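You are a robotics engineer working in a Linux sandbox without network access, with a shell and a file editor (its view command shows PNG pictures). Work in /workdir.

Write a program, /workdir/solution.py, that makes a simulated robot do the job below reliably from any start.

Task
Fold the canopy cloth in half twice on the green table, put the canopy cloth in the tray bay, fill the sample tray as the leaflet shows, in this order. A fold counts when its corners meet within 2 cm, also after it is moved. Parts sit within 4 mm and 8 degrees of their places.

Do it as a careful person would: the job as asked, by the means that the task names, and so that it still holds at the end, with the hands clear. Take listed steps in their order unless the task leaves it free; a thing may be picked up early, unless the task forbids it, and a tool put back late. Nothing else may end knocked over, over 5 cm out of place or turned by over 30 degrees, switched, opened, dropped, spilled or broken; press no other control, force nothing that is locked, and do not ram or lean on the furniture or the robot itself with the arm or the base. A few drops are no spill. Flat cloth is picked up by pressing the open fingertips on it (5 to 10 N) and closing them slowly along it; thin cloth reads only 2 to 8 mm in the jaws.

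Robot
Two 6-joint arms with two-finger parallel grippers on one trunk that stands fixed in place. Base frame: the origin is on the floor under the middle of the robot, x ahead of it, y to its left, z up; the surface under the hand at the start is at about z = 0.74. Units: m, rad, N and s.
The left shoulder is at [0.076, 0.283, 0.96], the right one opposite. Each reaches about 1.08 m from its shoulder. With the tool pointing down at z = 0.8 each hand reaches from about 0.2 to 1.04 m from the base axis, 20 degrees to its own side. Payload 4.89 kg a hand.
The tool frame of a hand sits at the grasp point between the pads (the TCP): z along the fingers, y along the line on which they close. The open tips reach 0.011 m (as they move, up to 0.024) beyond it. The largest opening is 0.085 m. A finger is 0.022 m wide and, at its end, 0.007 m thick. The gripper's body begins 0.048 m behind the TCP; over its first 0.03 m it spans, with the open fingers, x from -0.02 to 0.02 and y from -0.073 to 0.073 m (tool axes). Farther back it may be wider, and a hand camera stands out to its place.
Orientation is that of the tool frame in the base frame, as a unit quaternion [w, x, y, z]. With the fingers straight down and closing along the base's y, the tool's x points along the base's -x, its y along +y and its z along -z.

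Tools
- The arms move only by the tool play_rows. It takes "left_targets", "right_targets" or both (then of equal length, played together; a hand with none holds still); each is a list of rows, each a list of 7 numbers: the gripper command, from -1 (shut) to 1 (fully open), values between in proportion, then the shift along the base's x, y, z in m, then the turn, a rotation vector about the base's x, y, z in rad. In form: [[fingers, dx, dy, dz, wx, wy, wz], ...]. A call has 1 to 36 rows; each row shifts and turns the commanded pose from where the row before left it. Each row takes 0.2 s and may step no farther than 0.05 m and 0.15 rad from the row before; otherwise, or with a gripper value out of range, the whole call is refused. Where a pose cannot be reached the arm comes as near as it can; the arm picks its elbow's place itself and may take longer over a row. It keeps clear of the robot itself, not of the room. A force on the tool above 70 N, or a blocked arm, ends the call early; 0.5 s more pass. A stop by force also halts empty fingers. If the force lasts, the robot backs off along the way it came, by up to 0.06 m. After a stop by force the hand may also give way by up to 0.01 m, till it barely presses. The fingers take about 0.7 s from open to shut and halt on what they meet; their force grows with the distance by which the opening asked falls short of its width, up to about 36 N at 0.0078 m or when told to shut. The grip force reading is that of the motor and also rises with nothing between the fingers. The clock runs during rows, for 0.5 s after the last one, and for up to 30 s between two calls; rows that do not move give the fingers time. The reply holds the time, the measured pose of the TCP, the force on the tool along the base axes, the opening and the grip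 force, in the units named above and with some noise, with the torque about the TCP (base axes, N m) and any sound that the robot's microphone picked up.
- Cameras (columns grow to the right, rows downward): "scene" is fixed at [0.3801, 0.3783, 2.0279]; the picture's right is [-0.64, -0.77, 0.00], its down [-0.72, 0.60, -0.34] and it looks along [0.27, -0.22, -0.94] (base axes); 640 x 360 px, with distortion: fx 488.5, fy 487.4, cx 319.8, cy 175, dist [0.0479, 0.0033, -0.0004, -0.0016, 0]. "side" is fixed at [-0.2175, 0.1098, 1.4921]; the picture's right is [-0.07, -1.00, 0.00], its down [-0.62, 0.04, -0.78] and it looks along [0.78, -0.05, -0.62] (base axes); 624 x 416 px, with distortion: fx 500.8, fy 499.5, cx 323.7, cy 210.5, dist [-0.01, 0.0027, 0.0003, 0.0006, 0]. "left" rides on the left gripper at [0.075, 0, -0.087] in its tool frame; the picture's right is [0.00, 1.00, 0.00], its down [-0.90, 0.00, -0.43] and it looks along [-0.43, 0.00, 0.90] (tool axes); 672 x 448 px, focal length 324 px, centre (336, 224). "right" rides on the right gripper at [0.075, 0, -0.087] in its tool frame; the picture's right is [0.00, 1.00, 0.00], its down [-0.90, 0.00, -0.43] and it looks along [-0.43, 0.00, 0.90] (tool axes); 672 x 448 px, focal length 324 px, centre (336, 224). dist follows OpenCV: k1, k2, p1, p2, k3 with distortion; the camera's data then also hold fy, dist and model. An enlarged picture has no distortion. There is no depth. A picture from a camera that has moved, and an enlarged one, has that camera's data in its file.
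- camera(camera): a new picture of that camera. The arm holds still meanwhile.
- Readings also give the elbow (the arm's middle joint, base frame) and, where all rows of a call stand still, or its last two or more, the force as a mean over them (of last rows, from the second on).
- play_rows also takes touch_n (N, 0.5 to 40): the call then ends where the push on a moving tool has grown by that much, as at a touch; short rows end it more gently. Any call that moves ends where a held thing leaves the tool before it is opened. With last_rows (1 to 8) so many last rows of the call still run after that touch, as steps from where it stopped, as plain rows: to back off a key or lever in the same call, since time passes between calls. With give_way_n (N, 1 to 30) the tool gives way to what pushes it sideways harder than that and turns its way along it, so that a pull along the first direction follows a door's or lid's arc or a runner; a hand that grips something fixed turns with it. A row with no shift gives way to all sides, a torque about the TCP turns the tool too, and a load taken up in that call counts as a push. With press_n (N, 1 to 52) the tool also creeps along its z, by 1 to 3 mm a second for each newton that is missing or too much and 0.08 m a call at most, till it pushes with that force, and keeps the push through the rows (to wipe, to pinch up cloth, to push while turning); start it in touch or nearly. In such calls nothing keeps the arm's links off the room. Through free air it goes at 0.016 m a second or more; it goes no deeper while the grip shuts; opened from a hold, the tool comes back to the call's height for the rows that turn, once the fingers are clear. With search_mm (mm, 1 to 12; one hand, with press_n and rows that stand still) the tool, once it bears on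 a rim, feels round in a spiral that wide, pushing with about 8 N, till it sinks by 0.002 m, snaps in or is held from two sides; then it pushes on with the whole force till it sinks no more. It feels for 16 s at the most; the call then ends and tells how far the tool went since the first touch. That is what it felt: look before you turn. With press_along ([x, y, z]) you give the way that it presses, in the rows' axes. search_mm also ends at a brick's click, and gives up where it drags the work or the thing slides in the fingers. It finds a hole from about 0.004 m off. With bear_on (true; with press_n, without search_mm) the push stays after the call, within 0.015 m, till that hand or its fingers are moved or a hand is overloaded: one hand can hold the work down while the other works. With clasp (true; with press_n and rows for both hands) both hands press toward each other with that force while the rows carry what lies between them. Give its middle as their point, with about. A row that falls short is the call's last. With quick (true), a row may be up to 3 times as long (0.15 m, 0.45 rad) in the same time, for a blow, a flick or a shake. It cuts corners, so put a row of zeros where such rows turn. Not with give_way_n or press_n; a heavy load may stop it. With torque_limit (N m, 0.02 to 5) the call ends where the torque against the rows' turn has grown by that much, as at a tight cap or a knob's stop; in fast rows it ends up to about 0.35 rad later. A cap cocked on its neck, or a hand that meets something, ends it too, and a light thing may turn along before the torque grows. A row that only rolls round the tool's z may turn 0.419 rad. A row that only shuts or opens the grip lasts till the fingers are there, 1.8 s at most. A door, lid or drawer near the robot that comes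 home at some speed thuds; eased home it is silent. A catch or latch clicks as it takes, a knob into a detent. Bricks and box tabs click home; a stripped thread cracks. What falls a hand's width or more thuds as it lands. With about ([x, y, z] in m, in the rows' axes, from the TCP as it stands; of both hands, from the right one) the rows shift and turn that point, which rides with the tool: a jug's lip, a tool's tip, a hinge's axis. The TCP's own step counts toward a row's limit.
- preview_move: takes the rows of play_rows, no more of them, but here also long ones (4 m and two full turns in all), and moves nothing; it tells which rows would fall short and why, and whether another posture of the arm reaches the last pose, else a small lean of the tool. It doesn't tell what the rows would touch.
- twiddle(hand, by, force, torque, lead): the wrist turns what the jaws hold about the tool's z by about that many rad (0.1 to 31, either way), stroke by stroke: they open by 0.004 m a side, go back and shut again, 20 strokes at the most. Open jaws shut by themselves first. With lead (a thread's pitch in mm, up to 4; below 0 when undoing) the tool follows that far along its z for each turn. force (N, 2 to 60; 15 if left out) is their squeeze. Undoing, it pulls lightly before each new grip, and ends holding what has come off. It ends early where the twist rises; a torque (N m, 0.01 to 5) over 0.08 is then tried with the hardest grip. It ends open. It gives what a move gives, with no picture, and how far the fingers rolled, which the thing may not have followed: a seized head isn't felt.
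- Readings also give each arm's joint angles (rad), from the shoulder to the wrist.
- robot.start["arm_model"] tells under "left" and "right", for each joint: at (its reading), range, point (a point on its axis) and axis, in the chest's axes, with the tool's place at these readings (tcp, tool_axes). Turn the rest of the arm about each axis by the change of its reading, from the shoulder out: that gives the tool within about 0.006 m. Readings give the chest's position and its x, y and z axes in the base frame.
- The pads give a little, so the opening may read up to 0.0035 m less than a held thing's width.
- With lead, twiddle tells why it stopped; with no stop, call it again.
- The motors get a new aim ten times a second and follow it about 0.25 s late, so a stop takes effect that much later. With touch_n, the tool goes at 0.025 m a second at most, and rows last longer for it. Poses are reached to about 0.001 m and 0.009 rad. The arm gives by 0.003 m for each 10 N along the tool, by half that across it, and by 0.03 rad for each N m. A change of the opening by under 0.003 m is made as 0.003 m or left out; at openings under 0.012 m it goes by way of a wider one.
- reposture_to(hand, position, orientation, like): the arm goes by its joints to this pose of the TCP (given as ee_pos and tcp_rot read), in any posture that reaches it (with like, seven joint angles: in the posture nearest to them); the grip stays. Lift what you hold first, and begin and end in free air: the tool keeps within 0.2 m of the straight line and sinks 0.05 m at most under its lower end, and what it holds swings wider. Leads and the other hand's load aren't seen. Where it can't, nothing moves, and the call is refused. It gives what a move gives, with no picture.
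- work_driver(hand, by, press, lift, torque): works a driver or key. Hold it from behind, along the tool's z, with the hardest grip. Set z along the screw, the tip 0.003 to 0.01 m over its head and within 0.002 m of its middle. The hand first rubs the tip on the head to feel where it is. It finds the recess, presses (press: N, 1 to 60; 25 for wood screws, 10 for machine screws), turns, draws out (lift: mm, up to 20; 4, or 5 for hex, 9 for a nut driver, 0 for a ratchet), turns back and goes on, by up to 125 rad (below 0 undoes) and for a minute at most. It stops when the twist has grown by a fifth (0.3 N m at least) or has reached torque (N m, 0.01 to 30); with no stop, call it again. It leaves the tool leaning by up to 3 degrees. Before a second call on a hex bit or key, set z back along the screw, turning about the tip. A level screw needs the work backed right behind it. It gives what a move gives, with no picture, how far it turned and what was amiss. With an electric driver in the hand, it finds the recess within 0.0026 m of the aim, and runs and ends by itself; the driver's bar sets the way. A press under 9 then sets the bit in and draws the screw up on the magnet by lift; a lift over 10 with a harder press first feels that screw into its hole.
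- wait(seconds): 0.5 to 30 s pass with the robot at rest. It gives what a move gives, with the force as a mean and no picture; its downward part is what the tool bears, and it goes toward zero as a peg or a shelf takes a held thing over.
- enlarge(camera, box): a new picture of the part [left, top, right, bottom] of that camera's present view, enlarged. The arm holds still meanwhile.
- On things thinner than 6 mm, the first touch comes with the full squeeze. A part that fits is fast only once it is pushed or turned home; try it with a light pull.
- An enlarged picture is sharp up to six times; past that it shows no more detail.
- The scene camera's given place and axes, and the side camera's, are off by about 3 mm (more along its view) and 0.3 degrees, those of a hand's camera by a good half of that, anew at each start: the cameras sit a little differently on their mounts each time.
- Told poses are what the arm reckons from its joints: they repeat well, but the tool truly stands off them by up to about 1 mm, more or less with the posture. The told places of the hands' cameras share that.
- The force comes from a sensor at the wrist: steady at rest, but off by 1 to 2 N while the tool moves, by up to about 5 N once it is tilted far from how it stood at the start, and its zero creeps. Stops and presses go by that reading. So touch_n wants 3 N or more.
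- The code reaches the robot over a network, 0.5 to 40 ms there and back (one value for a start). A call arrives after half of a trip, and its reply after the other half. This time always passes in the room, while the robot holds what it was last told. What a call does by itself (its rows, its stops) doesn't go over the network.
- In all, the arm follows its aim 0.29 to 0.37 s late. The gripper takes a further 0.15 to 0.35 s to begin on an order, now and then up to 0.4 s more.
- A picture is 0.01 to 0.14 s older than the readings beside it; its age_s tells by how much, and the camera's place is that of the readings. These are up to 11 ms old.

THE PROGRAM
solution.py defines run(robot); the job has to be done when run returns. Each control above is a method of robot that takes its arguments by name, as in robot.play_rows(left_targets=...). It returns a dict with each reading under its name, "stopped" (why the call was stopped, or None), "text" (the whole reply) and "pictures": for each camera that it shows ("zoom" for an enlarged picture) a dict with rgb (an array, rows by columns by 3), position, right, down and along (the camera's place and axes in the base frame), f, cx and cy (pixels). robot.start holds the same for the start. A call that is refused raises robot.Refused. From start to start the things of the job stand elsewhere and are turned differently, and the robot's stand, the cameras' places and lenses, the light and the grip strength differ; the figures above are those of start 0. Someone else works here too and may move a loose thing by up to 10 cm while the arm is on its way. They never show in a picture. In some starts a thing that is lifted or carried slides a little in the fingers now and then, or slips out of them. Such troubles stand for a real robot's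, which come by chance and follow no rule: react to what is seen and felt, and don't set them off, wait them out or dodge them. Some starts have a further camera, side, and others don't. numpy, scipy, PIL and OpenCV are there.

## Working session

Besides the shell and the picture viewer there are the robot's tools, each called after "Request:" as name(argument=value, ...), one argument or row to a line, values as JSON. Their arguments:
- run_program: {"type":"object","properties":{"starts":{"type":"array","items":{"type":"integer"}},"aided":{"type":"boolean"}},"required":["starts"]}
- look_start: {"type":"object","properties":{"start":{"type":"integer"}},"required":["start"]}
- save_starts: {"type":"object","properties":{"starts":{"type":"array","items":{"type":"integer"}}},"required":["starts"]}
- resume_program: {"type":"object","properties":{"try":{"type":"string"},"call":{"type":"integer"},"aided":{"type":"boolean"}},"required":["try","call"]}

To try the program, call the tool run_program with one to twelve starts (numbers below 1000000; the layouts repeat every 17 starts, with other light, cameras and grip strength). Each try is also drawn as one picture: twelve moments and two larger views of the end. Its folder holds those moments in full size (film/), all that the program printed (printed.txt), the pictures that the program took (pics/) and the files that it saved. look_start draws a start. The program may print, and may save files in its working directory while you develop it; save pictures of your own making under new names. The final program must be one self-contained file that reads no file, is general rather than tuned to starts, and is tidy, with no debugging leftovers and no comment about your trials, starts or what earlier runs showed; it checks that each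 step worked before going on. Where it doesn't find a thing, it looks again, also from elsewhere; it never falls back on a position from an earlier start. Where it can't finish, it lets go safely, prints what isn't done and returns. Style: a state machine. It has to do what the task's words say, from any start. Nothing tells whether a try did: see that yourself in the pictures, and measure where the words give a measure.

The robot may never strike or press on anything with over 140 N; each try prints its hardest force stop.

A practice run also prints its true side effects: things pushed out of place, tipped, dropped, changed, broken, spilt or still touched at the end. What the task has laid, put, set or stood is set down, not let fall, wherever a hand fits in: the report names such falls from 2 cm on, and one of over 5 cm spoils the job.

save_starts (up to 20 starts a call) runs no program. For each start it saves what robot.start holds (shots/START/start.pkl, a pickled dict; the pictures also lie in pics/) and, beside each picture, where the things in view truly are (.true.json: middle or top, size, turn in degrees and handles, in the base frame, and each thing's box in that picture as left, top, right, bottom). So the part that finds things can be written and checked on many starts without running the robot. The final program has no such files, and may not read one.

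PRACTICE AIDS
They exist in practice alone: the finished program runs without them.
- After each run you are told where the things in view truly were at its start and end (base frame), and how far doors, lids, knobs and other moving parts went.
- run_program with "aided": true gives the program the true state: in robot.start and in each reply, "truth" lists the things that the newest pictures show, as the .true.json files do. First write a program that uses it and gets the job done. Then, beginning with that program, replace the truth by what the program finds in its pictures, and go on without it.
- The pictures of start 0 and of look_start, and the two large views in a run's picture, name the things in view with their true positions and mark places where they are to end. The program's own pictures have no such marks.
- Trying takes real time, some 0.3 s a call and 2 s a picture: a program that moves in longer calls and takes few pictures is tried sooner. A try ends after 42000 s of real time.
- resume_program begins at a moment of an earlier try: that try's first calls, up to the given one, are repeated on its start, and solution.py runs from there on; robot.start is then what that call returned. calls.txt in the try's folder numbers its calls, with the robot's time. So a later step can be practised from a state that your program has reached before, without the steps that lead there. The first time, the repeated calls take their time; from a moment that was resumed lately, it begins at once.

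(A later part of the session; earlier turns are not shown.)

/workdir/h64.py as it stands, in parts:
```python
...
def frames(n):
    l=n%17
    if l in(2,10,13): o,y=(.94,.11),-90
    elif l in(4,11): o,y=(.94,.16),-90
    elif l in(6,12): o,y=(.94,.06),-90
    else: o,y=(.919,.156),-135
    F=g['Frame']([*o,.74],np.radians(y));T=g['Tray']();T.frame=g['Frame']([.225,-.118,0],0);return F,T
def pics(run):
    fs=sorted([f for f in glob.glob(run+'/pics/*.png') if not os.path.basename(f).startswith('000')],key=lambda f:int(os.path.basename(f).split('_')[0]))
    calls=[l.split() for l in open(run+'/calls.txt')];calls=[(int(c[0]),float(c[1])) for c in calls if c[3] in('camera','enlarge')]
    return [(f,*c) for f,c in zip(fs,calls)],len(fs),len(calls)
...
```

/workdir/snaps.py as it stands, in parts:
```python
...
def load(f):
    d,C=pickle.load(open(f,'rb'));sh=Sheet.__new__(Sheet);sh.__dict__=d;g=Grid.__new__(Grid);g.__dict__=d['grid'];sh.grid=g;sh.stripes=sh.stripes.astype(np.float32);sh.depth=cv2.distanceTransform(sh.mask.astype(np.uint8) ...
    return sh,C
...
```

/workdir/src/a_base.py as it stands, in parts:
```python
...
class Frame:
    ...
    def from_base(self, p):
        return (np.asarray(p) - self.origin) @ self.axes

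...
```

View /workdir/runs/069_start993/film.png

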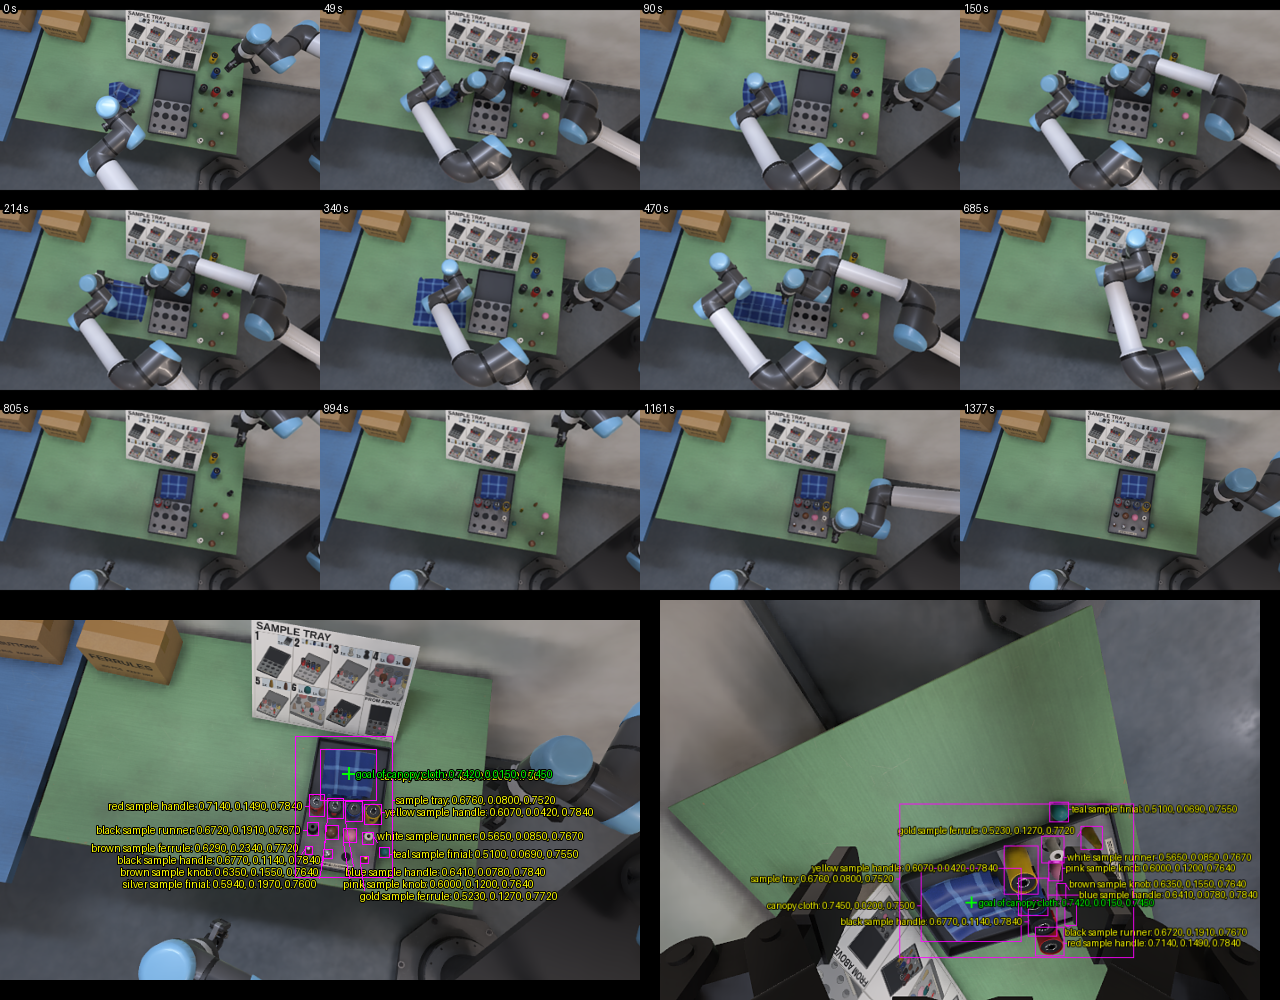

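```bash
cd /workdir; cat src/f_fill.py
```

```text
# ---------------------------------------------------------------- handling the parts

class Grip(collections.namedtuple("Grip", "yaw pitch height bite width opening")):
    """The hand on a part: how far up its axis the pads are, how far the fingertips go past that, and the jaws."""

    SQUEEZE = 0.011

    def on(self, part):
        pose = Pose(part.placed(self.height * UP), self.yaw, self.pitch * toward(self.yaw))
        return pose.backed(finger_length(self.width) - self.bite)


# A part's next move: the grip where it is, the grip at the goal, the part at the goal, and whether that is its socket.
Move = collections.namedtuple("Move", "start end goal seats")


class Planner:
    """Chooses how a part is taken, where it goes, and by which way."""

    HAND = "right"
    CLEAR, GAP, BITE = 0.1, 0.02, 0.012

    def __init__(self, rig, tray):
        self.rig, self.tray = rig, tray

    def home(self, part):
        """A copy of the part in its socket."""
        return part.standing(self.tray.place(SOCKETS[part.socket][0], FLOOR))

    def hover(self, pose):
        return pose.backed(self.CLEAR / -pose.axes[2, 2])

    def sunk(self, part, grip):
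        """How deep the fingertips would be in the table or the plate."""
        pose = grip.on(part)
        fingers = pose.p + hand_outline(grip.width)[0] @ pose.axes.T
        return -min(self.rig.blocks[name].gap(fingers).min() for name in Rig.FLOORS)

    def _room(self, part, grip):
        """The least gap for the open hand on and over the part, up to 1 cm, or -1 if it does not reach there."""
        rig, pose = self.rig, grip.on(part)
        poses = [pose, pose.moved(self.CLEAR * UP), self.hover(pose)]
        if not all(rig.reaches(self.HAND, pose) for pose in poses):
            return -1.0
        return min(0.01, *(rig.room(self.HAND, pose, grip.opening, [part.name]) for pose in poses))

    def _grips(self, part, yaws, pitches, depths, width, opening):
        """(merit, grip) for each yaw and pitch that has room, at the first (height, bite) that stays off the floor."""
        rig, now = self.rig, self.rig.pose(self.HAND)
        roll, bearing = wrap(now.yaw - rig.bearing(self.HAND, now.p)), rig.bearing(self.HAND, part.foot)
        for yaw in yaws:
            for pitch in pitches:
                grips = (Grip(yaw, pitch, *depth, width, min(opening, JAW_MAX)) for depth in depths)
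                grip = next((grip for grip in grips if self.sunk(part, grip) < -0.001), None)
                room = self._room(part, grip) if grip else -1.0
                if room > 0.0012:
                    yield room + 0.5 * grip.bite - 0.001 * abs(wrap(yaw - bearing) - roll), grip

    def move(self, part):
        """The move that brings the part nearest to being seated, or None."""
        if part.upright():
            any_yaw = self.rig.bearing(self.HAND, part.foot) + np.radians(np.arange(0, 360, 7.5))
            if part.kind is not KINDS["handle"] or part.turn is None:
                return self._move_upright(part, any_yaw)
            off_button = part.turn + np.radians(np.add.outer([0, 180], [0, 15, -15, 30, -30, 38, -38, 44, -44]).ravel())
            return self._move_upright(part, off_button) or self._move_upright(part, any_yaw)
        options = itertools.chain(self._across(part, 0.0, 0.013), self._endwise(part), *(
            self._across(part, askew, spare) for spare in (0.013, 0.005) for askew in (0.01, 0.25, -0.25, 0.5, -0.5, 0.7, -0.7)))
        return self._to_free_spot(part, options)

    def _move_upright(self, part, yaws):
        rig, kind, goal = self.rig, part.kind, self.home(part)
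        bearings = [rig.bearing(self.HAND, foot) for foot in (part.foot, goal.foot)]
        depths = [(kind.hold + self.BITE, bite) for bite in (self.BITE, 0.009, 0.006)]
        socket_room = functools.cache(lambda grip: self._room(goal, grip) if self.sunk(goal, grip) < 0.0075 else -1.0)
        direct, other = [], []
        for spare, lean in itertools.product((0.01, 0.006), [*np.arange(0.0, 0.55, 0.1), *np.arange(0.6, 0.97, 0.04)]):
            if direct and max(merit for merit, _ in direct) > 0.024 - 0.03 * lean or other and spare < 0.01 and not lean:
                break
            for merit, grip in self._grips(part, yaws, {lean, -lean}, depths, kind.width, kind.width + spare):
                other.append((merit - 0.03 * lean, grip))
                for yaw in self._socket_yaws(part, grip.yaw):
                    end = grip._replace(yaw=yaw, opening=kind.width + 0.005)
                    if socket_room(end) > 0.0005:
                        twist = abs(wrap(yaw - bearings[1]) - wrap(grip.yaw - bearings[0]))
                        direct.append((other[-1][0] + socket_room(end) - 0.0005 * twist, Move(grip, end, goal, True)))
        if direct:
            return max(direct, key=lambda option: option[0])[1]
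        return self._to_free_spot(part, [(grip, grip.pitch, None) for _, grip in sorted(other, reverse=True)])

    def _socket_yaws(self, part, yaw):
        """The yaws at the socket that turn the part as the leaflet shows, if it is taken at this yaw."""
        period = part.kind.period
        if period is None or part.turn is None:
            return self.tray.frame.yaw + np.radians(np.arange(0, 360, 15))
        return yaw + self.tray.frame.yaw + BUTTON_HEADING - part.turn + np.arange(0, 2 * np.pi - 0.01, period)

    def _across(self, part, askew, spare):
        """Options for a toppled part with the jaws on its sides: first to stand it up, then to lay it elsewhere."""
        kind, axis = part.kind, part.axes[:, 2]
        yaws = heading(axis) + askew + np.radians(np.arange(0, 360, 30 if axis[2] < -0.98 else 180))
        opening = 2 * kind.radius / np.cos(askew) + 0.03 * abs(askew) + spare
        standing, laying = [], []
        for most in (0.008, 0.004):
            depths = list(itertools.product((kind.waist, kind.hold + self.BITE), np.arange(most, -0.001, -0.002)))
            for merit, grip in self._grips(part, yaws, np.arange(-1.0, 1.01, 0.1), depths, kind.width, opening):
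                side = np.copysign(1.0, axis[:2] @ toward(grip.yaw))
                for options, rest, way in [(laying, np.pi / 2, np.pi * (side < 0))] + [(standing, 0.0, None)] * (abs(askew) < 0.1):
                    pitch = grip.pitch + side * (part.tilt() - rest)
                    if abs(pitch) < 1.05:
                        options.append((merit - 0.02 * (grip.pitch ** 2 + pitch ** 2), (grip, pitch, way)))
        for options in (standing, laying):
            yield from (option for _, option in sorted(options, key=lambda entry: -entry[0]))

    def _endwise(self, part):
        """Options for laying a lying part elsewhere with the jaws on its ends."""
        kind, axis = part.kind, part.axes[:, 2]
        yaws = heading(axis) + np.array([0.5, -0.5] if abs(axis[2]) < 0.25 else []) * np.pi
        depths = [(kind.height / 2, bite) for bite in (0.01, 0.006, 0.003)]
        grips = self._grips(part, yaws, np.arange(-0.8, 0.81, 0.1), depths, kind.height, kind.height + 0.012)
        for _, grip in sorted(grips, key=lambda entry: 0.02 * entry[1].pitch ** 2 - entry[0]):
            yield grip, grip.pitch, heading(axis) - grip.yaw

    def aside(self, part, move):
        """The move that stands a held part on the table instead, or None."""
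        return self._to_free_spot(part, [(move.start._replace(yaw=move.end.yaw), move.end.pitch, None)])

    def _free_spots(self, part):
        """Clear places near the part and its socket, where the hand can come from any side."""
        rig, found = self.rig, []
        spots = Grid([-0.1, FRONT + 0.05], [TABLE[0] / 2 - 0.05, 0.05], 0.02).points().reshape(-1, 3)
        space = np.min([block.beside(spots) for name, block in rig.blocks.items() if name not in ("table", part.name)], 0)
        cost = sum(np.linalg.norm(spots - foot, axis=1) for foot in (part.foot, self.home(part).foot)) / 2
        cost += 3 * np.maximum(rig.blocks["table"].beside(spots), -0.1) - 10 * np.minimum(space, 0.06 if part.upright() else 0.08)
        for k in np.argsort(cost):
            bearing = rig.bearing(self.HAND, spots[k])
            far = at(spots[k, :2] + 0.02 * toward(bearing), 0.18)
            if space[k] > part.kind.radius + 0.015 and all(norm(spots[k] - spot) > 0.045 for spot in found) \
                    and all(rig.reaches(self.HAND, Pose(far, bearing + turn)) for turn in (-2, 0, 2)):
                found.append(spots[k])
                if len(found) == 8:
                    break
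        return found

    def _can_raise(self, part):
        """Whether the hand has room to take the lying part slantwise from its top, as it must to stand it up."""
        kind = part.kind
        return self._room(part, Grip(heading(-part.axes[:, 2]), 0.7, kind.waist, 0.0, kind.width, 2 * kind.radius + 0.013)) > 0.008

    def _to_free_spot(self, part, options):
        """The first option that has room at a free spot, or None.

        An option is a grip, the pitch at the end, and where the part then points, from the hand's yaw;
        None for that if it stands. It is laid with its top toward the robot, from where it is easy to stand up.
        """
        spots = self._free_spots(part)
        for grip, pitch, way in options:
            for spot in spots:
                roll, most = (grip.yaw - self.rig.bearing(self.HAND, part.foot), 180) if way is None else (np.pi - way, 60)
                for turn in sorted(np.radians(np.arange(-most, most + 1, 20)), key=abs):
                    end, goal = grip._replace(yaw=self.rig.bearing(self.HAND, spot) + roll + turn, pitch=pitch), part.standing(spot)
                    if way is not None:
                        goal = part.posed(at(spot, part.kind.radius), Rotation.from_euler("yz", [np.pi / 2, end.yaw + way]).as_matrix())
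                    if self.sunk(goal, end) > -0.001:
                        break
                    if self._room(goal, end) > 0.006 and (way is None or self._can_raise(goal)):
                        return Move(grip, end, goal, False)
        return None

    def _track(self, part, start, end):
        """Four points over the table, joined by a way that keeps off tall things, the cloth and the edges."""
        rig, grid = self.rig, Grid(-TABLE / 2 - 0.1, TABLE / 2 + 0.1, 0.01)
        points = grid.points()
        ground = np.max([block.top * (block.beside(points) < (0.08 if name == "leaflet" else part.kind.radius + 0.018))
                         for name, block in rig.blocks.items() if name != part.name], 0)
        root = rig.frame.from_base(rig.arms[self.HAND].root)[:2]
        beyond = np.linalg.norm(points[..., :2] - root, axis=-1) - max(norm(start - root), norm(end - root), 0.75)
        toll = 1 + (ground / 0.025) ** 2 + 20 * inside(self.tray.frame.from_base(points), BAY_SIZE + 0.04, BAY)
        toll += 300 * np.maximum(rig.blocks["table"].beside(points) + 0.06, 0) + 3000 * np.maximum(beyond, 0)
        best, chance = np.linspace(start, end, 4), np.random.default_rng(0)
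        for spread in (0.1, 0.05, 0.02, 0.01):
            tracks = best + np.pad(spread * chance.standard_normal((300, 2, 2)), ((1, 0), (1, 1), (0, 0)))
            tolls = grid.read(toll, np.linspace(tracks[:, :-1], tracks[:, 1:], 30)).mean(0)
            best = tracks[(tolls * np.linalg.norm(np.diff(tracks, axis=1), axis=-1)).sum(1).argmin()]
        return best

    def _within_reach(self, pose):
        """The pose, leaning outward as far as the arm's length calls for."""
        outward = toward(self.rig.bearing(self.HAND, pose.p))
        poses = (Pose(pose.p, pose.yaw, pose.lean + more * outward) for more in np.arange(0.0, 1.5, 0.04))
        return next((pose for pose in poses if self.rig.posture(self.HAND, pose).stretch <= Rig.STRETCH + 0.005), pose)

    def _clear(self, part, load, width, pose):
        """The pose at the height where the load has a gap under it and the hand has room, and that room."""
        points = pose.p + load @ pose.axes.T
        rise = max(block.top - points[(block.beside(points) < 0.01) | (name == "table"), 2].min(initial=1.0)
                   for name, block in self.rig.blocks.items() if name not in (part.name, "leaflet"))
        pose = pose.moved((rise + self.GAP) * UP)
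        while True:
            room = self.rig.room(self.HAND, pose, width, [part.name])
            if room > 0.01 or (pose.p + load @ pose.axes.T)[:, 2].min() > self.CLEAR:
                return pose, min(room, 0.01)
            pose = pose.moved(0.01 * UP)

    def way(self, part, move):
        """Poses that carry the held part to over its goal, never far over what lies beneath it."""
        rig = self.rig
        start, end = (rig.unwound(self.HAND, pose) for pose in (rig.pose(self.HAND), move.end.on(move.goal)))
        load = (move.goal.points() - end.p) @ end.axes
        track = self._track(part, start.p[:2], end.p[:2])
        along = np.cumsum([0, *np.linalg.norm(np.diff(track, axis=0), axis=1)])
        turns = np.array([[start.yaw, start.lean @ toward(start.yaw)], [end.yaw, move.end.pitch]])
        steps = np.linspace(0, 1, 2 + int(along[-1] / 0.015 + np.abs(turns[1] - turns[0]).sum() / 0.2))
        ways, top = [], min(start.p[2], end.p[2]) + self.CLEAR
        for going, turning in ((steps, steps), (1.5 * steps, 2 * steps - 1), (1.5 * steps - 0.5, 2 * steps)):
            places = np.column_stack([np.interp(going * along[-1], along, track[:, k]) for k in (0, 1)])
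            angles = turns[0] + np.clip(turning, 0, 1)[:, None] * (turns[1] - turns[0])
            plain = [Pose(at(xy, top), yaw, pitch * toward(yaw)) for xy, (yaw, pitch) in zip(places, angles)]
            poses, rooms = zip(*[self._clear(part, load, move.end.width, self._within_reach(pose)) for pose in plain])
            heights = ndimage.grey_dilation([pose.p[2] for pose in poses], structure=[-0.05, -0.025, 0, 0, 0, -0.025, -0.05], mode="nearest")
            poses = [pose.placed(at(pose.p, z)) for pose, z in zip(poses, heights)]
            ways.append((min(rooms) - 0.005 * max(norm(a.lean - b.lean) for a, b in zip(poses, plain)), poses))
            if ways[-1][0] >= 0.01:
                break
        return max(ways, key=lambda way: way[0])[1]


class Filler:
    """Looks at the parts, takes them from the table and sets them into their sockets."""

    HAND = Planner.HAND
    SLANTED = np.array([-0.47, 0.0, 0.883])

    def __init__(self, rig, tray):
        self.rig, self.tray = rig, tray
        self.planner = Planner(rig, tray)
        self.parts = [Part(*step) for step in LEAFLET]
        self.wide = None

    def note_places(self):
        """Brings the things that the arms keep clear of up to date."""
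        frame, blocks = self.tray.frame, {name: self.rig.blocks[name] for name in ("table", "leaflet")}
        blocks["plate"] = Block(frame.origin, TRAY, PLATE, frame.yaw)
        for k, side in enumerate(np.array([(1, 0), (-1, 0), (0, 1), (0, -1)])):
            blocks[f"rim {k}"] = Block(self.tray.place(side * (TRAY / 2 - 0.003)), np.where(side, 0.006, TRAY), RIM, frame.yaw)
        for part in self.parts:
            if part.seated:
                part.take_pose(self.planner.home(part))
            if part.foot is not None:
                blocks[part.name] = part.block()
        self.rig.blocks = blocks

    def besides(self, part):
        """Everything that may hide the part."""
        return [other for other in self.parts if other is not part and other.foot is not None] + [self.rig.blocks["leaflet"]]

    def travel(self, pose, jaws):
        """Takes the empty hand to a pose over the parts, round the leaflet if that is in the way."""
        rig, start = self.rig, self.rig.pose(self.HAND)
        rig.jaws[self.HAND], top = jaws, max(start.p[2], pose.p[2])
        ways = [[pose]] + [[end.placed([end.p[0] + aside, min(end.p[1], front), top + rise]) for end in (start, pose)] + [pose]
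                           for aside, front, rise in ((0.0, 1.0, 0.0), (0.02, -0.03, 0.0), (0.07, -0.05, 0.03))]
        rig.go(self.HAND, *max(ways, key=lambda way: min(rig.room_along(self.HAND, way), 0.02)))

    # -- looking

    def survey(self, spots):
        rig, views = self.rig, []
        for spot in spots:
            bearing = rig.bearing(self.HAND, at(spot, 0))
            self.travel(rig.facing(self.HAND, at(spot, 0), 0.45, np.pi * (np.cos(bearing) < 0)), JAW_MAX)
            views.append(rig.view(self.HAND))
        return views

    def see_tray(self, view, afresh=False):
        """Brings the tray's place up to date; False if the view does not show it."""
        view = view.without([part for part in self.parts if part.foot is not None])
        found = self.tray.follow(view, (0.006, 0.003, 0.0015), 18) or afresh and self.tray.search(view)
        self.note_places()
        return found

    def _close_up(self, part, spare):
        """Tints of an enlarged picture of the part and of so much around it."""
        self.wide = self.rig.view(self.HAND)
        box = self.wide.box((part.points()[:, None] + spare * np.vstack([np.eye(3), -np.eye(3)])).reshape(-1, 3))
        return Tints(self.rig.view(self.HAND, box), self.tray, self.besides(part))

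    def sight(self, part, grip):
        """Measures an upright part from over it; False if it does not show so there."""
        self.travel(self.planner.hover(grip.on(part)), grip.opening)
        tints = self._close_up(part, 0.009)
        fit, score = max((part.fitted(part.covers([tints]), reaches, Part.SLIDING)
                          for reaches in ((0.01, 0.005, 0.002), (0.004, 0.002))), key=lambda fit: fit[1])
        part.take_pose(fit)
        return score > (0.15 if part.colour == "silver" else 0.33) and part.read_turn(tints.view)

    def crowded(self, part):
        """Whether the last picture shows something unknown beside the part."""
        things = self.besides(part) + [part, self.tray.block()]
        return Tints(self.wide, self.tray, things).strange_area(part.foot, 0.07) > 0.00015

    def is_home(self, part):
        off = part.foot - self.planner.home(part).foot
        if not part.upright() or norm(off[:2]) > 0.005 or abs(off[2]) > 0.006:
            return False
        return part.kind is not KINDS["handle"] or abs(wrap(part.turn - self.tray.frame.yaw - BUTTON_HEADING)) < np.radians(5)

    def _look_from(self, part, yaw, pitch=0.0):
        rig, bearing = self.rig, self.rig.bearing(self.HAND, part.middle())
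        poses = [rig.facing(self.HAND, part.middle(), distance, bearing + np.clip(wrap(yaw + turn - bearing), -2.4, 2.4), self.SLANTED, pitch)
                 for distance in (0.27, 0.33, 0.42, 0.55) for turn in (0.0, 0.5, -0.5)]
        self.travel(max(poses, key=lambda pose: min(rig.room(self.HAND, pose, JAW_MAX), 0.025)), JAW_MAX)
        return self._close_up(part, 0.055 - part.kind.radius)

    def examine(self, part):
        """Looks at the part from three sides to find how it stands or lies; False if it is not there."""
        bearing = self.rig.bearing(self.HAND, part.middle())
        sights = [self._look_from(part, bearing + turn) for turn in (-2.0, 0.0, 2.0)]
        if part.examine(sights, self.tray) < 0.25:
            return False
        if part.kind is KINDS["handle"]:
            if part.axes[:, 2] @ at(-toward(bearing), 1.5) < 0:
                part.take_pose(part.inverted())
            end = sights[1] if part.upright() else self._look_from(part, heading(-part.axes[:, 2]), 0.35)
            if not part.read_turn(end.view):
                part.take_pose(part.inverted())
        if part.upright():
            floors = np.array([FLOOR, PLATE] if self.tray.block().beside(part.foot) < 0 else [0.0])
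            part.take_pose(part.standing(at(part.middle(), floors[np.abs(floors - part.foot[2]).argmin()])))
            part.read_turn(sights[1].view)
        return True

    # -- the moves

    def holds(self, grip):
        return -Grip.SQUEEZE + 0.002 < self.rig.width(self.HAND) - grip.width < 0.009

    def pick(self, part, grip):
        """Closes the jaws on the part; False if the hand meets something first or finds nothing."""
        rig, pose = self.rig, grip.on(part)
        self.travel(pose.moved(Planner.CLEAR * UP), grip.opening)
        rig.go(self.HAND, pose.placed(at(pose.p, part.points()[:, 2].max() + 0.035)))
        if not rig.go(self.HAND, pose, touch_n=5):
            return False
        rig.set_jaws({self.HAND: grip.width - Grip.SQUEEZE})
        return self.holds(grip)

    def carry(self, part, move):
        """Lifts the held part and takes it to over its goal; False if the hand is stopped or has lost it."""
        first, *way = self.planner.way(part, move)
        return all(self.rig.go(self.HAND, *poses, speed=0.12) and self.holds(move.end) for poses in ([first], way))

    def let_go(self, grip):
        rig = self.rig
        rig.set_jaws({self.HAND: grip.opening})
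        pose = rig.pose(self.HAND)
        rig.go(self.HAND, pose.moved(0.03 * UP), speed=0.06)
        rig.go(self.HAND, pose.moved(Planner.CLEAR * UP))

    def release(self, grip):
        """Opens the hand where it is, after lowering what it may still hold until that touches."""
        if self.rig.jaws[self.HAND] < grip.width and self.holds(grip):
            self.rig.go(self.HAND, self.rig.pose(self.HAND).moved(-0.15 * UP), touch_n=3)
        self.let_go(grip)

    def lower(self, move):
        """Brings the held part straight down to its goal, or until it touches."""
        rig, pose, height = self.rig, move.end.on(move.goal), self.rig.pose(self.HAND).p[2]
        if rig.go(self.HAND, pose.placed(at(pose.p, height)), pose.placed(at(pose.p, min(height, pose.p[2] + 0.03))), speed=0.1):
            rig.go(self.HAND, pose.moved(-0.004 * UP), touch_n=3)

    def _dab(self, pose):
        """Lifts the held part and brings it down to a little under this pose; True if nothing bears it there."""
        rig = self.rig
        rig.go(self.HAND, rig.pose(self.HAND).moved(0.006 * UP), speed=0.03)
        unloaded = rig.force(self.HAND)[2]
        rig.go(self.HAND, pose.moved(0.004 * UP), pose.moved(-0.0015 * UP), speed=0.01)
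        return rig.force(self.HAND)[2] < unloaded + 1.5

    def insert(self, move, spacing):
        """Lowers the held part into its socket; False if it does not go in.

        A part that is rubbed along the rim tips in the jaws, so the socket is sought by dabs so far apart instead.
        """
        rig, seat = self.rig, move.end.on(move.goal)
        entered = seat.p[2] + max(self.planner.sunk(move.goal, move.end) + 0.0035, (PLATE - FLOOR) / 2)
        places = (seat.p[:2] + ring * spacing * toward(4 * np.pi * k / count) for ring, count in ((1, 5), (2, 11)) for k in range(count))
        self.lower(move)
        while self.holds(move.end) and rig.pose(self.HAND).p[2] > entered:
            rig.play({self.HAND: [rig.row(self.HAND)] * 12}, press_along=[0.0, 0.0, -1.0], press_n=7, give_way_n=2)
            height = rig.pose(self.HAND).p[2]
            if height > entered and not any(self._dab(seat.placed(at(place, height))) for place in places):
                return False
        return self.holds(move.end)
```

```bash
cd /workdir; cat src/e_parts.py
```

```text
# ---------------------------------------------------------------- seeing the parts

class Kind:
    """A sort of part, made of convex pieces of (height, radius) in mm.

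    Upright, the fingertips go down to hold; toppled, it is taken at its waist.
    It looks the same after a turn by period, or after any turn if that is None.
    """

    def __init__(self, pieces, hold, waist, period=None):
        self.pieces = [np.vstack([Edges.ring((0, 0), r, z, 32).points for z, r in piece]) / 1000 for piece in pieces]
        self.z, self.r = np.vstack(pieces).T / 1000
        self.height, self.radius = self.z[-1], self.r.max()
        self.hold, self.waist, self.period = hold, waist, period
        self.width = 2 * max(np.interp(hold, self.z, self.r), self.r[self.z >= hold].max())
        self.skin = np.vstack([Edges.ring((0, 0), np.interp(z, self.z, self.r), z, 12).points
                               for z in np.union1d(self.z, np.linspace(0, self.height, 8))])


KINDS = {
    "handle": Kind([[(0, 20), (76, 20), (78, 18.8)]], 0.055, 0.03, 2 * np.pi),
    "runner": Kind([[(0, 14), (2, 15), (7, 15), (12, 10)], [(14, 9), (41, 9)], [(42, 11.2), (45, 11.2)]], 0.028, 0.023, np.pi / 4),
    "knob": Kind([[(0, 17.3), (18, 18), (25, 17.4), (31, 13.7), (36, 7.5), (38, 1)]], 0.01, 0.016),
    "ferrule": Kind([[(0, 9), (3, 9.4), (12, 9.5), (25, 8.7), (40, 7), (55, 5)]], 0.009, 0.016),
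    "finial": Kind([[(0, 12), (17, 12), (22, 11), (26, 8.3), (29, 4.3), (30, 1)]], 0.007, 0.013),
}

# Bounds of log(red / green), log(blue / green) and log(brightness), each less that of the table.
COLOURS = {
    "red": [(0.9, 3.0), (-0.4, 0.5), (-3.0, 0.2)],
    "black": [(-0.25, 0.35), (-0.25, 0.5), (-4.0, -0.9)],
    "blue": [(-1.0, 0.1), (0.55, 2.0), (-2.0, 0.3)],
    "yellow": [(0.25, 0.7), (-3.0, -0.6), (-1.2, 0.5)],
    "white": [(0.1, 0.4), (0.05, 0.42), (-0.6, 2.0)],
    "brown": [(0.35, 0.8), (-0.4, 0.28), (-1.6, 0.2)],
    "pink": [(0.5, 0.95), (0.33, 0.8), (-0.6, 1.0)],
    "gold": [(0.1, 0.7), (-3.0, -0.5), (-1.8, 0.3)],
    "silver": [(0.1, 0.4), (0.05, 0.45), (-0.7, 2.0)],
    "teal": [(-1.5, -0.2), (0.1, 0.55), (-1.2, 0.4)],
}

# The leaflet's steps: each part with its socket. The handles' buttons face the tray's label.
LEAFLET = [("red", "handle", 0), ("black", "handle", 1), ("blue", "handle", 2), ("yellow", "handle", 3),
           ("black", "runner", 4), ("white", "runner", 7), ("brown", "knob", 5), ("pink", "knob", 6),
           ("brown", "ferrule", 8), ("gold", "ferrule", 11), ("silver", "finial", 9), ("teal", "finial", 10)]
BUTTON_HEADING = -np.pi / 2

# Half of the wire clip on a handle's top, whose closed end points to the button.
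CLIP = np.array([(8.5, 0), (7.5, 4), (4.5, 6.5), (1, 7.3), (-3.5, 6.5), (-6.5, 4.7), (-8.3, 3), (-10.3, 4.5)]) / 1000


class Tints:
    """What a view shows: where the table or the tray's plate is bare, and where something strange covers them."""

    def __init__(self, view, tray, things=()):
        self.view, self.plate = view.without(things), Block(tray.frame.origin, TRAY, PLATE, tray.frame.yaw)
        self.shades = np.sqrt(cv2.GaussianBlur(view.rgb.astype(np.float32), (0, 0), 1.0) / 255)
        green, colours = greenness(view.rgb), log_colours(view.rgb, 0.7)
        pixels = np.stack(np.meshgrid(np.arange(view.width), np.arange(view.height)), -1)
        if (green > 0.7).mean() > 0.05:
            tray.table_colour = np.median(colours[green > 0.7], 0)
        red, mid, blue = (colours - tray.table_colour).transpose(2, 0, 1)
        self.values = np.stack([red - mid, blue - mid, (red + mid + blue) / 3], -1)
        plate, vague = self._on_tray(tray, pixels)
        on_table = inside(view.ground(pixels), TABLE - 0.008) & (view.ray(pixels)[..., 2] < 0)
        self.judged = (on_table & ~vague | (green > 0.7)).astype(np.float32)
        self.bare = np.maximum(green * (self.values[..., 2] > -1.0), plate) * self.judged
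        self.strange = self.judged - self.bare

    def _on_tray(self, tray, pixels):
        """The pixels that show the bare plate, and those of the tray on which a part would not stand out."""
        spots = tray.frame.from_base(self.view.ground(pixels, PLATE))[..., :2]
        over = inside(spots, TRAY + 0.008) | inside(tray.frame.from_base(self.view.ground(pixels)), TRAY + 0.004)
        label = inside(spots, (0.103, 0.018), (0, -0.171))
        plain = inside(spots, (0.186, 0.172), (0, -0.086)) & ~label
        for centre, radius in SOCKETS:
            plain[over] &= np.linalg.norm(spots[over] - centre, axis=-1) > radius + 0.002
        sample = self.values[plain & (self.view.free > 0)]
        off = self.values - (np.median(sample, 0) if len(sample) > 200 else [0.25, 0.28, -0.2])
        tint = np.hypot(off[..., 0], off[..., 1])
        clear = (tint > 0.3 + 0.25 * label) | (off[..., 2] > 0.3) & ~label
        cloth = (spots[..., 1] > -0.005) & (off[..., 1] - off[..., 0] > 0.15)
        return plain & (tint < 0.2) & (np.abs(off[..., 2] + 0.25) < 0.55), over & (cloth | ~plain & ~clear)

    def match(self, colour):
        low, high = np.array(COLOURS[colour], np.float32).T
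        return cv2.inRange(self.values, low, high) / np.float32(255) * self.strange

    def strange_area(self, centre, reach):
        """How much of the table around centre is covered by something unknown."""
        grid = Grid(centre[:2] - reach, centre[:2] + reach, 0.002)
        points = grid.points()
        covered = self.view.shows(points) & (self.view.sample(points, self.strange) > 0.7) & inside(points, TABLE - 0.03)
        return ndimage.binary_opening(covered, iterations=2).sum() * grid.step ** 2


class Part:
    """One of the samples: where its foot is, if that is known, where its axis points, and how it is turned."""

    SLIDING, RISING, TUMBLING = np.array([1, 1, 0, 0, 0]), np.array([1, 1, 1, 0, 0]), np.ones(5)

    def __init__(self, colour, kind, socket):
        self.name, self.colour, self.kind, self.socket = f"{colour} {kind}", colour, KINDS[kind], socket
        self.foot, self.axes, self.turn = None, np.eye(3), None
        self.seated = self.doubtful = False
        self.not_at = []

    def placed(self, points):
        return self.foot + np.asarray(points) @ self.axes.T

    def points(self):
        return self.placed(self.kind.skin)

    def middle(self):
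        return self.placed(0.45 * self.kind.height * UP)

    def tilt(self):
        return float(np.arccos(np.clip(self.axes[2, 2], -1, 1)))

    def upright(self):
        return self.tilt() < 0.2

    def block(self):
        span = self.kind.height * self.axes[:2, 2]
        return Block(self.foot[:2] + span / 2, (norm(span), 0.0), self.points()[:, 2].max(), heading(span), self.kind.radius)

    def posed(self, middle, axes):
        """A copy of the part with its middle there."""
        part = copy.copy(self)
        part.foot, part.axes, part.turn = middle - 0.45 * self.kind.height * axes[:, 2], axes, None
        return part

    def standing(self, foot):
        return self.posed(foot + 0.45 * self.kind.height * UP, np.eye(3))

    def inverted(self):
        return self.posed(self.placed(0.55 * self.kind.height * UP), self.axes * [1, -1, -1])

    def take_pose(self, other):
        self.foot, self.axes, self.turn = other.foot, other.axes, other.turn

    # -- fitting its outline

    def _nudged(self, change):
        """A copy that is shifted, and tipped so that its ends shift by as much, about its middle."""
        spin = Rotation.from_rotvec(self.axes[:, :2] @ change[3:] / (0.5 * self.kind.height))
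        return self.posed(self.middle() + change[:3], spin.as_matrix() @ self.axes)

    def _outline(self, view, spacing):
        """Points on its outline in the view, in its own axes, and their outward normals in the picture."""
        rims = []
        for piece in self.kind.pieces:
            pixels = view.pixel(self.placed(piece))
            order = cv2.convexHull(pixels.astype(np.float32), returnPoints=False)[:, 0]
            sides = pixels[np.roll(order, -1)] - pixels[order]
            lengths = np.linalg.norm(sides, axis=1) + 1e-9
            rims.append((piece[order], pixels[order], sides[:, ::-1] * [1, -1] / lengths[:, None], lengths))
        found = []
        for points, _, normals, lengths in rims:
            marks = np.interp(np.arange(0, lengths.sum(), spacing), np.cumsum([0, *lengths]), np.arange(len(lengths) + 1))
            k = marks.astype(int) % len(lengths)
            points = points[k] + (marks % 1)[:, None] * (np.roll(points, -1, 0) - points)[k]
            pixels = view.pixel(self.placed(points))[:, None]
            outer = np.all([((pixels - corners) * out).sum(-1).max(1) > -0.3 for _, corners, out, _ in rims], 0)
            found.append(np.hstack([points, normals[k]])[outer])
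        return np.hsplit(np.vstack(found), [3])

    def _probe(self, tints, cover, reach):
        """Across each point of its outline, how well the edge would fit at 81 steps; and the steps per change of pose."""
        view = tints.view
        scale = view.focal[0] / max((self.middle() - view.eye) @ view.axes[2], 0.05)
        points, normals = self._outline(view, 0.0015 * scale)
        pixels, step = view.pixel(self.placed(points)), scale * reach / 28
        probes = (pixels[:, None] + step * np.arange(-40, 41)[:, None] * normals[:, None]).astype(np.float32)
        shades, cover, free = (cv2.remap(image, probes, None, cv2.INTER_LINEAR) for image in (tints.shades, cover, view.free))
        blur = max(0.8, 1.0 / step)
        slope = np.linalg.norm(ndimage.gaussian_filter1d(shades, blur, 1, order=1), axis=-1) * blur
        edge = np.clip((slope - ndimage.gaussian_filter1d(slope, 3 * blur, 1)) / 0.008 - 0.25, 0, 1)
        edge = ndimage.gaussian_filter1d(ndimage.maximum_filter1d(edge, 5, 1), 1.5, 1)
        band = int(np.clip(0.003 * scale / step, 4, 12))
        region = ndimage.correlate1d(cover, [1 / band] * band + [0] + [-1 / band] * band, 1)
        seen = ndimage.minimum_filter1d(free, 9, 1) * (tints.plate.gap(self.placed(points)) > 0)[:, None]
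        moves = [((view.pixel(self._nudged(1e-4 * way).placed(points)) - pixels) * normals).sum(1) for way in np.eye(5)]
        return seen * (edge + 0.6 * region) / 1.6, seen[:, 40], np.array(moves) / (1e-4 * step)

    def fitted(self, sights, reaches, freedom):
        """A copy of the part whose outline fits these (Tints, cover) best, near its pose; and how well, 1 at best."""
        part, score, chance = self, 0.0, np.random.default_rng(0)
        sights = [(tints, cover) for tints, cover in sights if tints.view.frames(self.points())]
        for reach in reaches if sights else ():
            merits, seen, moves = zip(*[part._probe(tints, cover, reach) for tints, cover in sights])
            merits, seen, moves = np.vstack(merits), np.concatenate(seen), np.hstack(moves)
            best, spread = np.zeros(5), 0.35 * reach * freedom
            for _ in range(4):
                changes = np.vstack([best, best + spread * chance.standard_normal((200, 5))])
                steps = np.clip(np.rint(40 + changes @ moves), 0, 80).astype(int)
                scores = merits[np.arange(len(merits)), steps].sum(1) / max(seen.sum(), 0.4 * len(seen))
                scores -= 0.02 * (np.linalg.norm(changes, axis=1) / reach) ** 2
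                best, score, spread = changes[scores.argmax()], scores.max(), 0.45 * spread
            part = part._nudged(best)
        return part, float(score)

    def covers(self, sights):
        """Each of these Tints with a picture of how likely the part is what it shows."""
        return [(tints, 0.4 * tints.strange + 0.6 * tints.match(self.colour)) for tints in sights]

    # -- finding it

    def _colour_score(self, sights, grid, levels, heights):
        """For each cell, how much of the part's colour shows at these heights over it: 1 at best, under 0 if bare."""
        total, weight = 0.0, 0.0
        near, wide = 0.4 * self.kind.radius / grid.step, int(6 * (self.kind.radius + self.kind.height / 4) / grid.step)
        for tints in sights:
            layers = np.dstack([tints.match(self.colour), tints.bare, tints.judged]) * tints.view.free[..., None]
            for z in heights:
                hits, bare, seen = tints.view.sample(grid.points() + (levels + z)[..., None] * UP, layers).transpose(2, 0, 1)
                total += cv2.GaussianBlur(hits - 0.7 * bare, (0, 0), near) - 2 * cv2.blur(hits, (wide, wide))
                weight += cv2.GaussianBlur(seen, (0, 0), near)
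        return total / np.maximum(weight, len(heights))

    def _glimpse(self, sights, grid, untried):
        """The foot under the clearest small patch of its colour, for a part that a dark socket half hides; or None."""
        hits = sum(tints.view.sample(grid.points(PLATE + 0.006), tints.match(self.colour) * tints.view.free) for tints in sights)
        _, top, _, cell = cv2.minMaxLoc(cv2.GaussianBlur(hits, (0, 0), 2) * untried)
        return at(grid.place(cell), FLOOR) if top > 0.15 else None

    def find(self, sights, tray):
        """Puts the part, upright, where its colour and shape show best; False if they show nowhere."""
        grid = Grid([-0.3, FRONT], TABLE / 2, 0.003)
        points, covers = grid.points(), self.covers(sights)
        levels = PLATE * (tray.block().beside(points) < 0)
        score = np.maximum(*(self._colour_score(sights, grid, levels, heights)
                             for heights in (np.array([0.3, 0.6, 0.9]) * self.kind.height, [self.kind.radius])))
        untried = np.all([np.linalg.norm(points[..., :2] - spot[:2], axis=-1) > 0.025 for spot in self.not_at], 0)
        score, found = score * untried, []
        for _ in range(4):
            _, top, _, cell = cv2.minMaxLoc(score)
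            if top < 0.08:
                break
            part, shape = self.standing(at(grid.place(cell), levels[cell[::-1]])).fitted(covers, (0.02, 0.01), self.SLIDING)
            unmoved = self.foot is not None and norm((part.foot - self.foot)[:2]) < 0.01
            found.append((top + shape + 0.3 * (unmoved and top + shape > 0.55), unmoved, part))
            score[np.linalg.norm(points[..., :2] - grid.place(cell), axis=-1) < 0.025] = 0
        foot = None if found else self._glimpse(sights, grid, untried & (levels > 0))
        if foot is not None:
            found.append((0.0, False, self.standing(foot)))
        if not found:
            self.foot, self.doubtful, self.not_at = None, True, []
            return False
        merit, unmoved, part = max(found, key=lambda entry: entry[0])
        self.doubtful |= merit < 0.55 or self.foot is not None and not unmoved
        self.take_pose(part)
        return True

    def _likely_middle(self, covers):
        """The point near its place on which the pictures agree best that the part is there."""
        grid = Grid(self.middle()[:2] - 0.051, self.middle()[:2] + 0.051, 0.003)
        cells = np.array([grid.points(z) for z in np.arange(0.003, 0.08, 0.003)])
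        votes = sum(tints.view.sample(cells.reshape(-1, cells.shape[2], 3), (cover - 2 * tints.bare) * tints.view.free)
                    for tints, cover in covers).reshape(cells.shape[:3])
        votes = ndimage.gaussian_filter(np.maximum(votes, 0) ** 2, 0.3 * self.kind.radius / grid.step)
        labels, _ = ndimage.label(votes >= 0.6 * votes.max())
        return cells[labels == labels.flat[votes.argmax()]].mean(0)

    def _tumbled(self, covers, middle):
        """The best fit in any attitude near this middle."""
        starts = [Rotation.from_euler("yz", [tilt, 360 * k / count], degrees=True).as_matrix()
                  for tilt, count in ((0, 1), (45, 6), (90, 12), (135, 6), (180, 1)) for k in range(count)]
        parts = [self.posed(middle, axes) for axes in starts]
        for reaches, kept in (((0.014, 0.01), 7), ((0.01, 0.006, 0.004), 3), ((0.004, 0.003), 1)):
            fits = sorted((part.fitted(covers, reaches, self.TUMBLING) for part in parts), key=lambda fit: -fit[1])
            parts = [part for part, _ in fits[:kept]]
        return fits[0]

    def examine(self, sights, tray):
        """Finds how the part lies near its place from close pictures from several sides; gives how well that fits.

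        Little shows of a part in a socket, so other attitudes have to fit clearly better than that one.
        """
        covers = self.covers(sights)
        sunk = [self.standing(tray.place(SOCKETS[k][0], FLOOR)) for k in tray.open if SOCKETS[k][1] > self.kind.radius]
        fits = [part.fitted(covers, (0.006, 0.003), self.RISING) for part in sunk if norm((part.foot - self.middle())[:2]) < 0.03]
        fits = [(part, 1.2 * score) for part, score in fits]
        around = [self.middle() + at(0.015 * toward(k * np.pi / 3), 0) for k in range(6)]
        for middle in [self._likely_middle(covers), self.middle(), *around]:
            fits.append(self._tumbled(covers, middle))
            part, score = max(fits, key=lambda fit: fit[1])
            if score > 0.6:
                break
        self.take_pose(part)
        return score

    # -- its turn

    def read_turn(self, view):
        """Reads its turn off a close picture; False if it is a handle whose top does not show there."""
        if self.kind is KINDS["runner"]:
            self.turn = self.notch_turn(view)
        if self.kind is KINDS["handle"]:
            self.turn, shine = self.clip_turn(view)
            return shine > 0.06
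        return True

    def clip_turn(self, view):
        """Where the wire clip on a handle's top points, and how clearly it shows."""
        half = np.vstack([np.linspace(a, b, 4) for a, b in zip(CLIP, CLIP[1:])])
        wire = np.vstack([half, half * [1, -1]])
        grid = Grid([-0.015] * 2, [0.015] * 2, 0.0002)
        top = cv2.GaussianBlur(view.sample(self.placed(grid.points(self.kind.height - 0.001)), brightness(view.rgb)), (0, 0), 0.8)
        top = cv2.GaussianBlur(ndimage.grey_closing(top, 11) - ndimage.grey_opening(top, 11), (0, 0), 1.5)
        shifts = Grid([-0.0024] * 2, [0.0024] * 2, 0.0003).points()[..., :2].reshape(-1, 1, 2)
        shine, turn = max((grid.read(top, shifts + turned(wire, turn)).mean(1).max(), turn)
                          for turn in np.radians(np.arange(0, 360, 1.5)))
        return turn, shine - np.median(top)

    def notch_turn(self, view):
        """Where one of the eight notches in a runner's foot points."""
        ring = Edges.ring(self.foot, 0.0138, self.foot[2] + 0.005, 192)
        angles = np.arctan2(ring.normals[:, 1], ring.normals[:, 0])
        facing = np.clip(np.cos(angles - heading(view.eye - self.foot)) + 0.5, 0, 1)
        shade = view.sample(ring.points[None], log_colours(view.rgb, 1.0))[0].mean(-1)
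        shade = (shade - ndimage.uniform_filter1d(shade, 24, mode="wrap")) * facing
        return float(np.angle(-shade @ np.exp(8j * angles))) / 8


def find_parts(parts, views, tray, things):
    """Finds the loose parts, the biggest first; what a found one covers counts no more for the others."""
    sights = [Tints(view, tray, things + [part for part in parts if part.seated]) for view in views]
    for part in sorted(parts, key=lambda part: (-part.kind.radius * part.kind.height, part.colour == "black")):
        if not part.seated and part.find(sights, tray):
            for tints in sights:
                tints.view.hide(part.middle() + 0.85 * (part.points() - part.middle()))
```

```bash
cd /workdir; (python h64.py 'runs/069_start994' > /dev/null &) ; cat > a69.py <<'EOF'
from h64 import *
F,T=frames(993)
P=pics('runs/069_start993')[0]
for f,c,t in P:
    if t>1085:
        d=json.load(open(f[:-3]+'json'));e=F.from_base(d['position']);al=np.array(d['along'])@F.axes
        print(os.path.basename(f),c,t,(e*1000).round(),((e-al*e[2]/al[2])[:2]*1000).round(),round(d['f']))
EOF
python a69.py | head -90
```

```text
677_right.png 620 1089.9 [ 226. -259.  158.] [ 152. -260.] 324
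684_right.png 627 1097.8 [ 225. -259.  224.] [ 120. -261.] 324
685_zoom.png 628 1097.8 [ 225. -259.  224.] [ 120. -261.] 1847
688_right.png 630 1102.5 [ 100. -372.  270.] [ 150. -259.] 324
689_zoom.png 631 1102.5 [ 100. -372.  270.] [ 150. -259.] 1135
691_right.png 633 1106.8 [ 278. -271.  268.] [ 152. -261.] 324
692_zoom.png 634 1106.8 [ 278. -271.  268.] [ 152. -261.] 1016
694_right.png 636 1111.2 [ 107. -141.  267.] [ 151. -261.] 324
695_zoom.png 637 1111.2 [ 107. -141.  267.] [ 151. -261.] 1053
697_right.png 639 1114.4 [384. -60. 220.] [ 390. -166.] 324
698_zoom.png 640 1114.4 [384. -60. 220.] [ 390. -166.] 1839
701_right.png 643 1119.1 [532. 142. 444.] [323. 138.] 324
703_right.png 645 1121.2 [535. -78. 442.] [322. -80.] 324
705_right.png 647 1123.4 [ 536. -287.  442.] [ 324. -290.] 324
707_right.png 649 1125.8 [ 286. -250.  443.] [  76. -253.] 324
709_right.png 651 1128.1 [305. -57. 439.] [ 70. -54.] 324
711_right.png 653 1130.3 [ 201. -195.  389.] [-190. -173.] 324
713_right.png 655 1134.4 [ 463. -149.  218.] [ 360. -130.] 324
714_zoom.png 656 1134.5 [ 463. -149.  218.] [ 360. -130.] 1839
721_right.png 663 1144.5 [ 376. -259.  163.] [ 297. -260.] 324
728_right.png 670 1152.5 [ 376. -260.  224.] [ 269. -259.] 324
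729_zoom.png 671 1152.5 [ 376. -260.  224.] [ 269. -259.] 1839
731_right.png 673 1156.9 [ 238. -369.  267.] [ 302. -259.] 324
732_zoom.png 674 1157.0 [ 238. -369.  267.] [ 302. -259.] 1118
735_right.png 676 1161.3 [ 428. -273.  268.] [ 301. -258.] 324
736_zoom.png 677 1161.3 [ 428. -273.  268.] [ 301. -258.] 1016
738_right.png 679 1165.7 [ 260. -140.  268.] [ 302. -260.] 324
739_zoom.png 680 1165.7 [ 260. -140.  268.] [ 302. -260.] 1053
741_right.png 682 1168.7 [ 485. -171.  217.] [ 519. -269.] 324
742_zoom.png 683 1168.7 [ 485. -171.  217.] [ 519. -269.] 1937
745_right.png 686 1173.8 [534. 142. 443.] [323. 137.] 324
747_right.png 688 1175.9 [534. -78. 442.] [323. -80.] 324
749_right.png 690 1178.1 [ 537. -288.  442.] [ 326. -290.] 324
751_right.png 692 1180.5 [ 286. -250.  443.] [  76. -252.] 324
753_right.png 694 1182.6 [305. -58. 439.] [ 73. -55.] 324
755_right.png 696 1184.8 [ 201. -195.  388.] [-192. -172.] 324
757_right.png 698 1189.3 [ 587. -236.  216.] [ 484. -245.] 324
758_zoom.png 699 1189.4 [ 587. -236.  216.] [ 484. -245.] 1946
765_right.png 706 1200.3 [ 253. -206.  155.] [ 202. -259.] 324
772_right.png 713 1208.9 [ 254. -206.  222.] [ 178. -279.] 324
773_zoom.png 714 1208.9 [ 254. -206.  222.] [ 178. -279.] 1937
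776_right.png 717 1213.5 [534. 144. 442.] [322. 135.] 324
778_right.png 719 1215.9 [533. -79. 443.] [325. -79.] 324
780_right.png 721 1218.1 [ 537. -287.  443.] [ 326. -292.] 324
782_right.png 723 1220.5 [ 285. -250.  443.] [  77. -254.] 324
785_right.png 725 1222.6 [306. -57. 438.] [ 71. -52.] 324
787_right.png 727 1224.8 [ 200. -196.  389.] [-190. -175.] 324
790_right.png 730 1230.0 [533. 143. 442.] [322. 141.] 324
792_right.png 732 1232.4 [534. -79. 442.] [323. -79.] 324
794_right.png 734 1234.5 [ 537. -288.  443.] [ 325. -289.] 324
796_right.png 736 1236.9 [ 286. -249.  442.] [  75. -255.] 324
798_right.png 738 1239.1 [304. -57. 439.] [ 73. -54.] 324
800_right.png 740 1241.2 [ 202. -196.  388.] [-195. -173.] 324
803_right.png 743 1246.5 [532. 143. 442.] [322. 139.] 324
805_right.png 745 1248.8 [535. -79. 443.] [324. -79.] 324
807_right.png 747 1251.0 [ 536. -287.  443.] [ 326. -292.] 324
809_right.png 749 1253.4 [ 286. -249.  443.] [  76. -254.] 324
811_right.png 751 1255.5 [305. -57. 438.] [ 70. -53.] 324
813_right.png 753 1257.7 [ 201. -196.  388.] [-192. -173.] 324
816_right.png 756 1263.0 [532. 142. 443.] [321. 140.] 324
818_right.png 758 1265.3 [535. -78. 443.] [324. -80.] 324
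820_right.png 760 1267.5 [ 536. -288.  443.] [ 326. -290.] 324
822_right.png 762 1269.8 [ 286. -250.  443.] [  74. -253.] 324
824_right.png 764 1272.0 [305. -56. 439.] [ 72. -55.] 324
826_right.png 766 1274.4 [ 200. -196.  388.] [-194. -172.] 324
829_right.png 769 1279.6 [533. 143. 443.] [321. 139.] 324
831_right.png 771 1281.7 [534. -78. 443.] [324. -80.] 324
833_right.png 773 1283.9 [ 536. -288.  443.] [ 326. -291.] 324
835_right.png 775 1286.3 [ 286. -249.  443.] [  76. -253.] 324
838_right.png 777 1288.5 [306. -57. 438.] [ 69. -54.] 324
840_right.png 779 1290.7 [ 201. -196.  388.] [-191. -175.] 324
843_right.png 782 1296.0 [533. 143. 443.] [321. 140.] 324
845_right.png 784 1298.3 [534. -78. 443.] [323. -80.] 324
847_right.png 786 1300.5 [ 536. -288.  443.] [ 327. -291.] 324
849_right.png 788 1302.9 [ 286. -249.  444.] [  76. -253.] 324
851_right.png 790 1305.0 [305. -57. 438.] [ 71. -53.] 324
853_right.png 792 1307.2 [ 201. -197.  389.] [-194. -172.] 324
856_right.png 795 1312.6 [533. 143. 442.] [323. 139.] 324
858_right.png 797 1315.0 [534. -78. 443.] [324. -81.] 324
860_right.png 799 1317.2 [ 536. -287.  443.] [ 326. -291.] 324
862_right.png 801 1319.5 [ 286. -250.  443.] [  76. -253.] 324
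864_right.png 803 1321.7 [305. -58. 438.] [ 72. -52.] 324
866_right.png 805 1323.9 [ 201. -195.  388.] [-194. -174.] 324
869_right.png 808 1329.1 [533. 142. 443.] [321. 139.] 324
871_right.png 810 1331.4 [534. -79. 443.] [326. -79.] 324
873_right.png 812 1333.6 [ 536. -288.  443.] [ 326. -291.] 324
875_right.png 814 1336.0 [ 287. -250.  443.] [  76. -253.] 324
877_right.png 816 1338.2 [305. -57. 439.] [ 70. -51.] 324
879_right.png 818 1340.3 [ 200. -196.  389.] [-191. -175.] 324
882_right.png 821 1345.6 [533. 142. 443.] [319. 138.] 324
```

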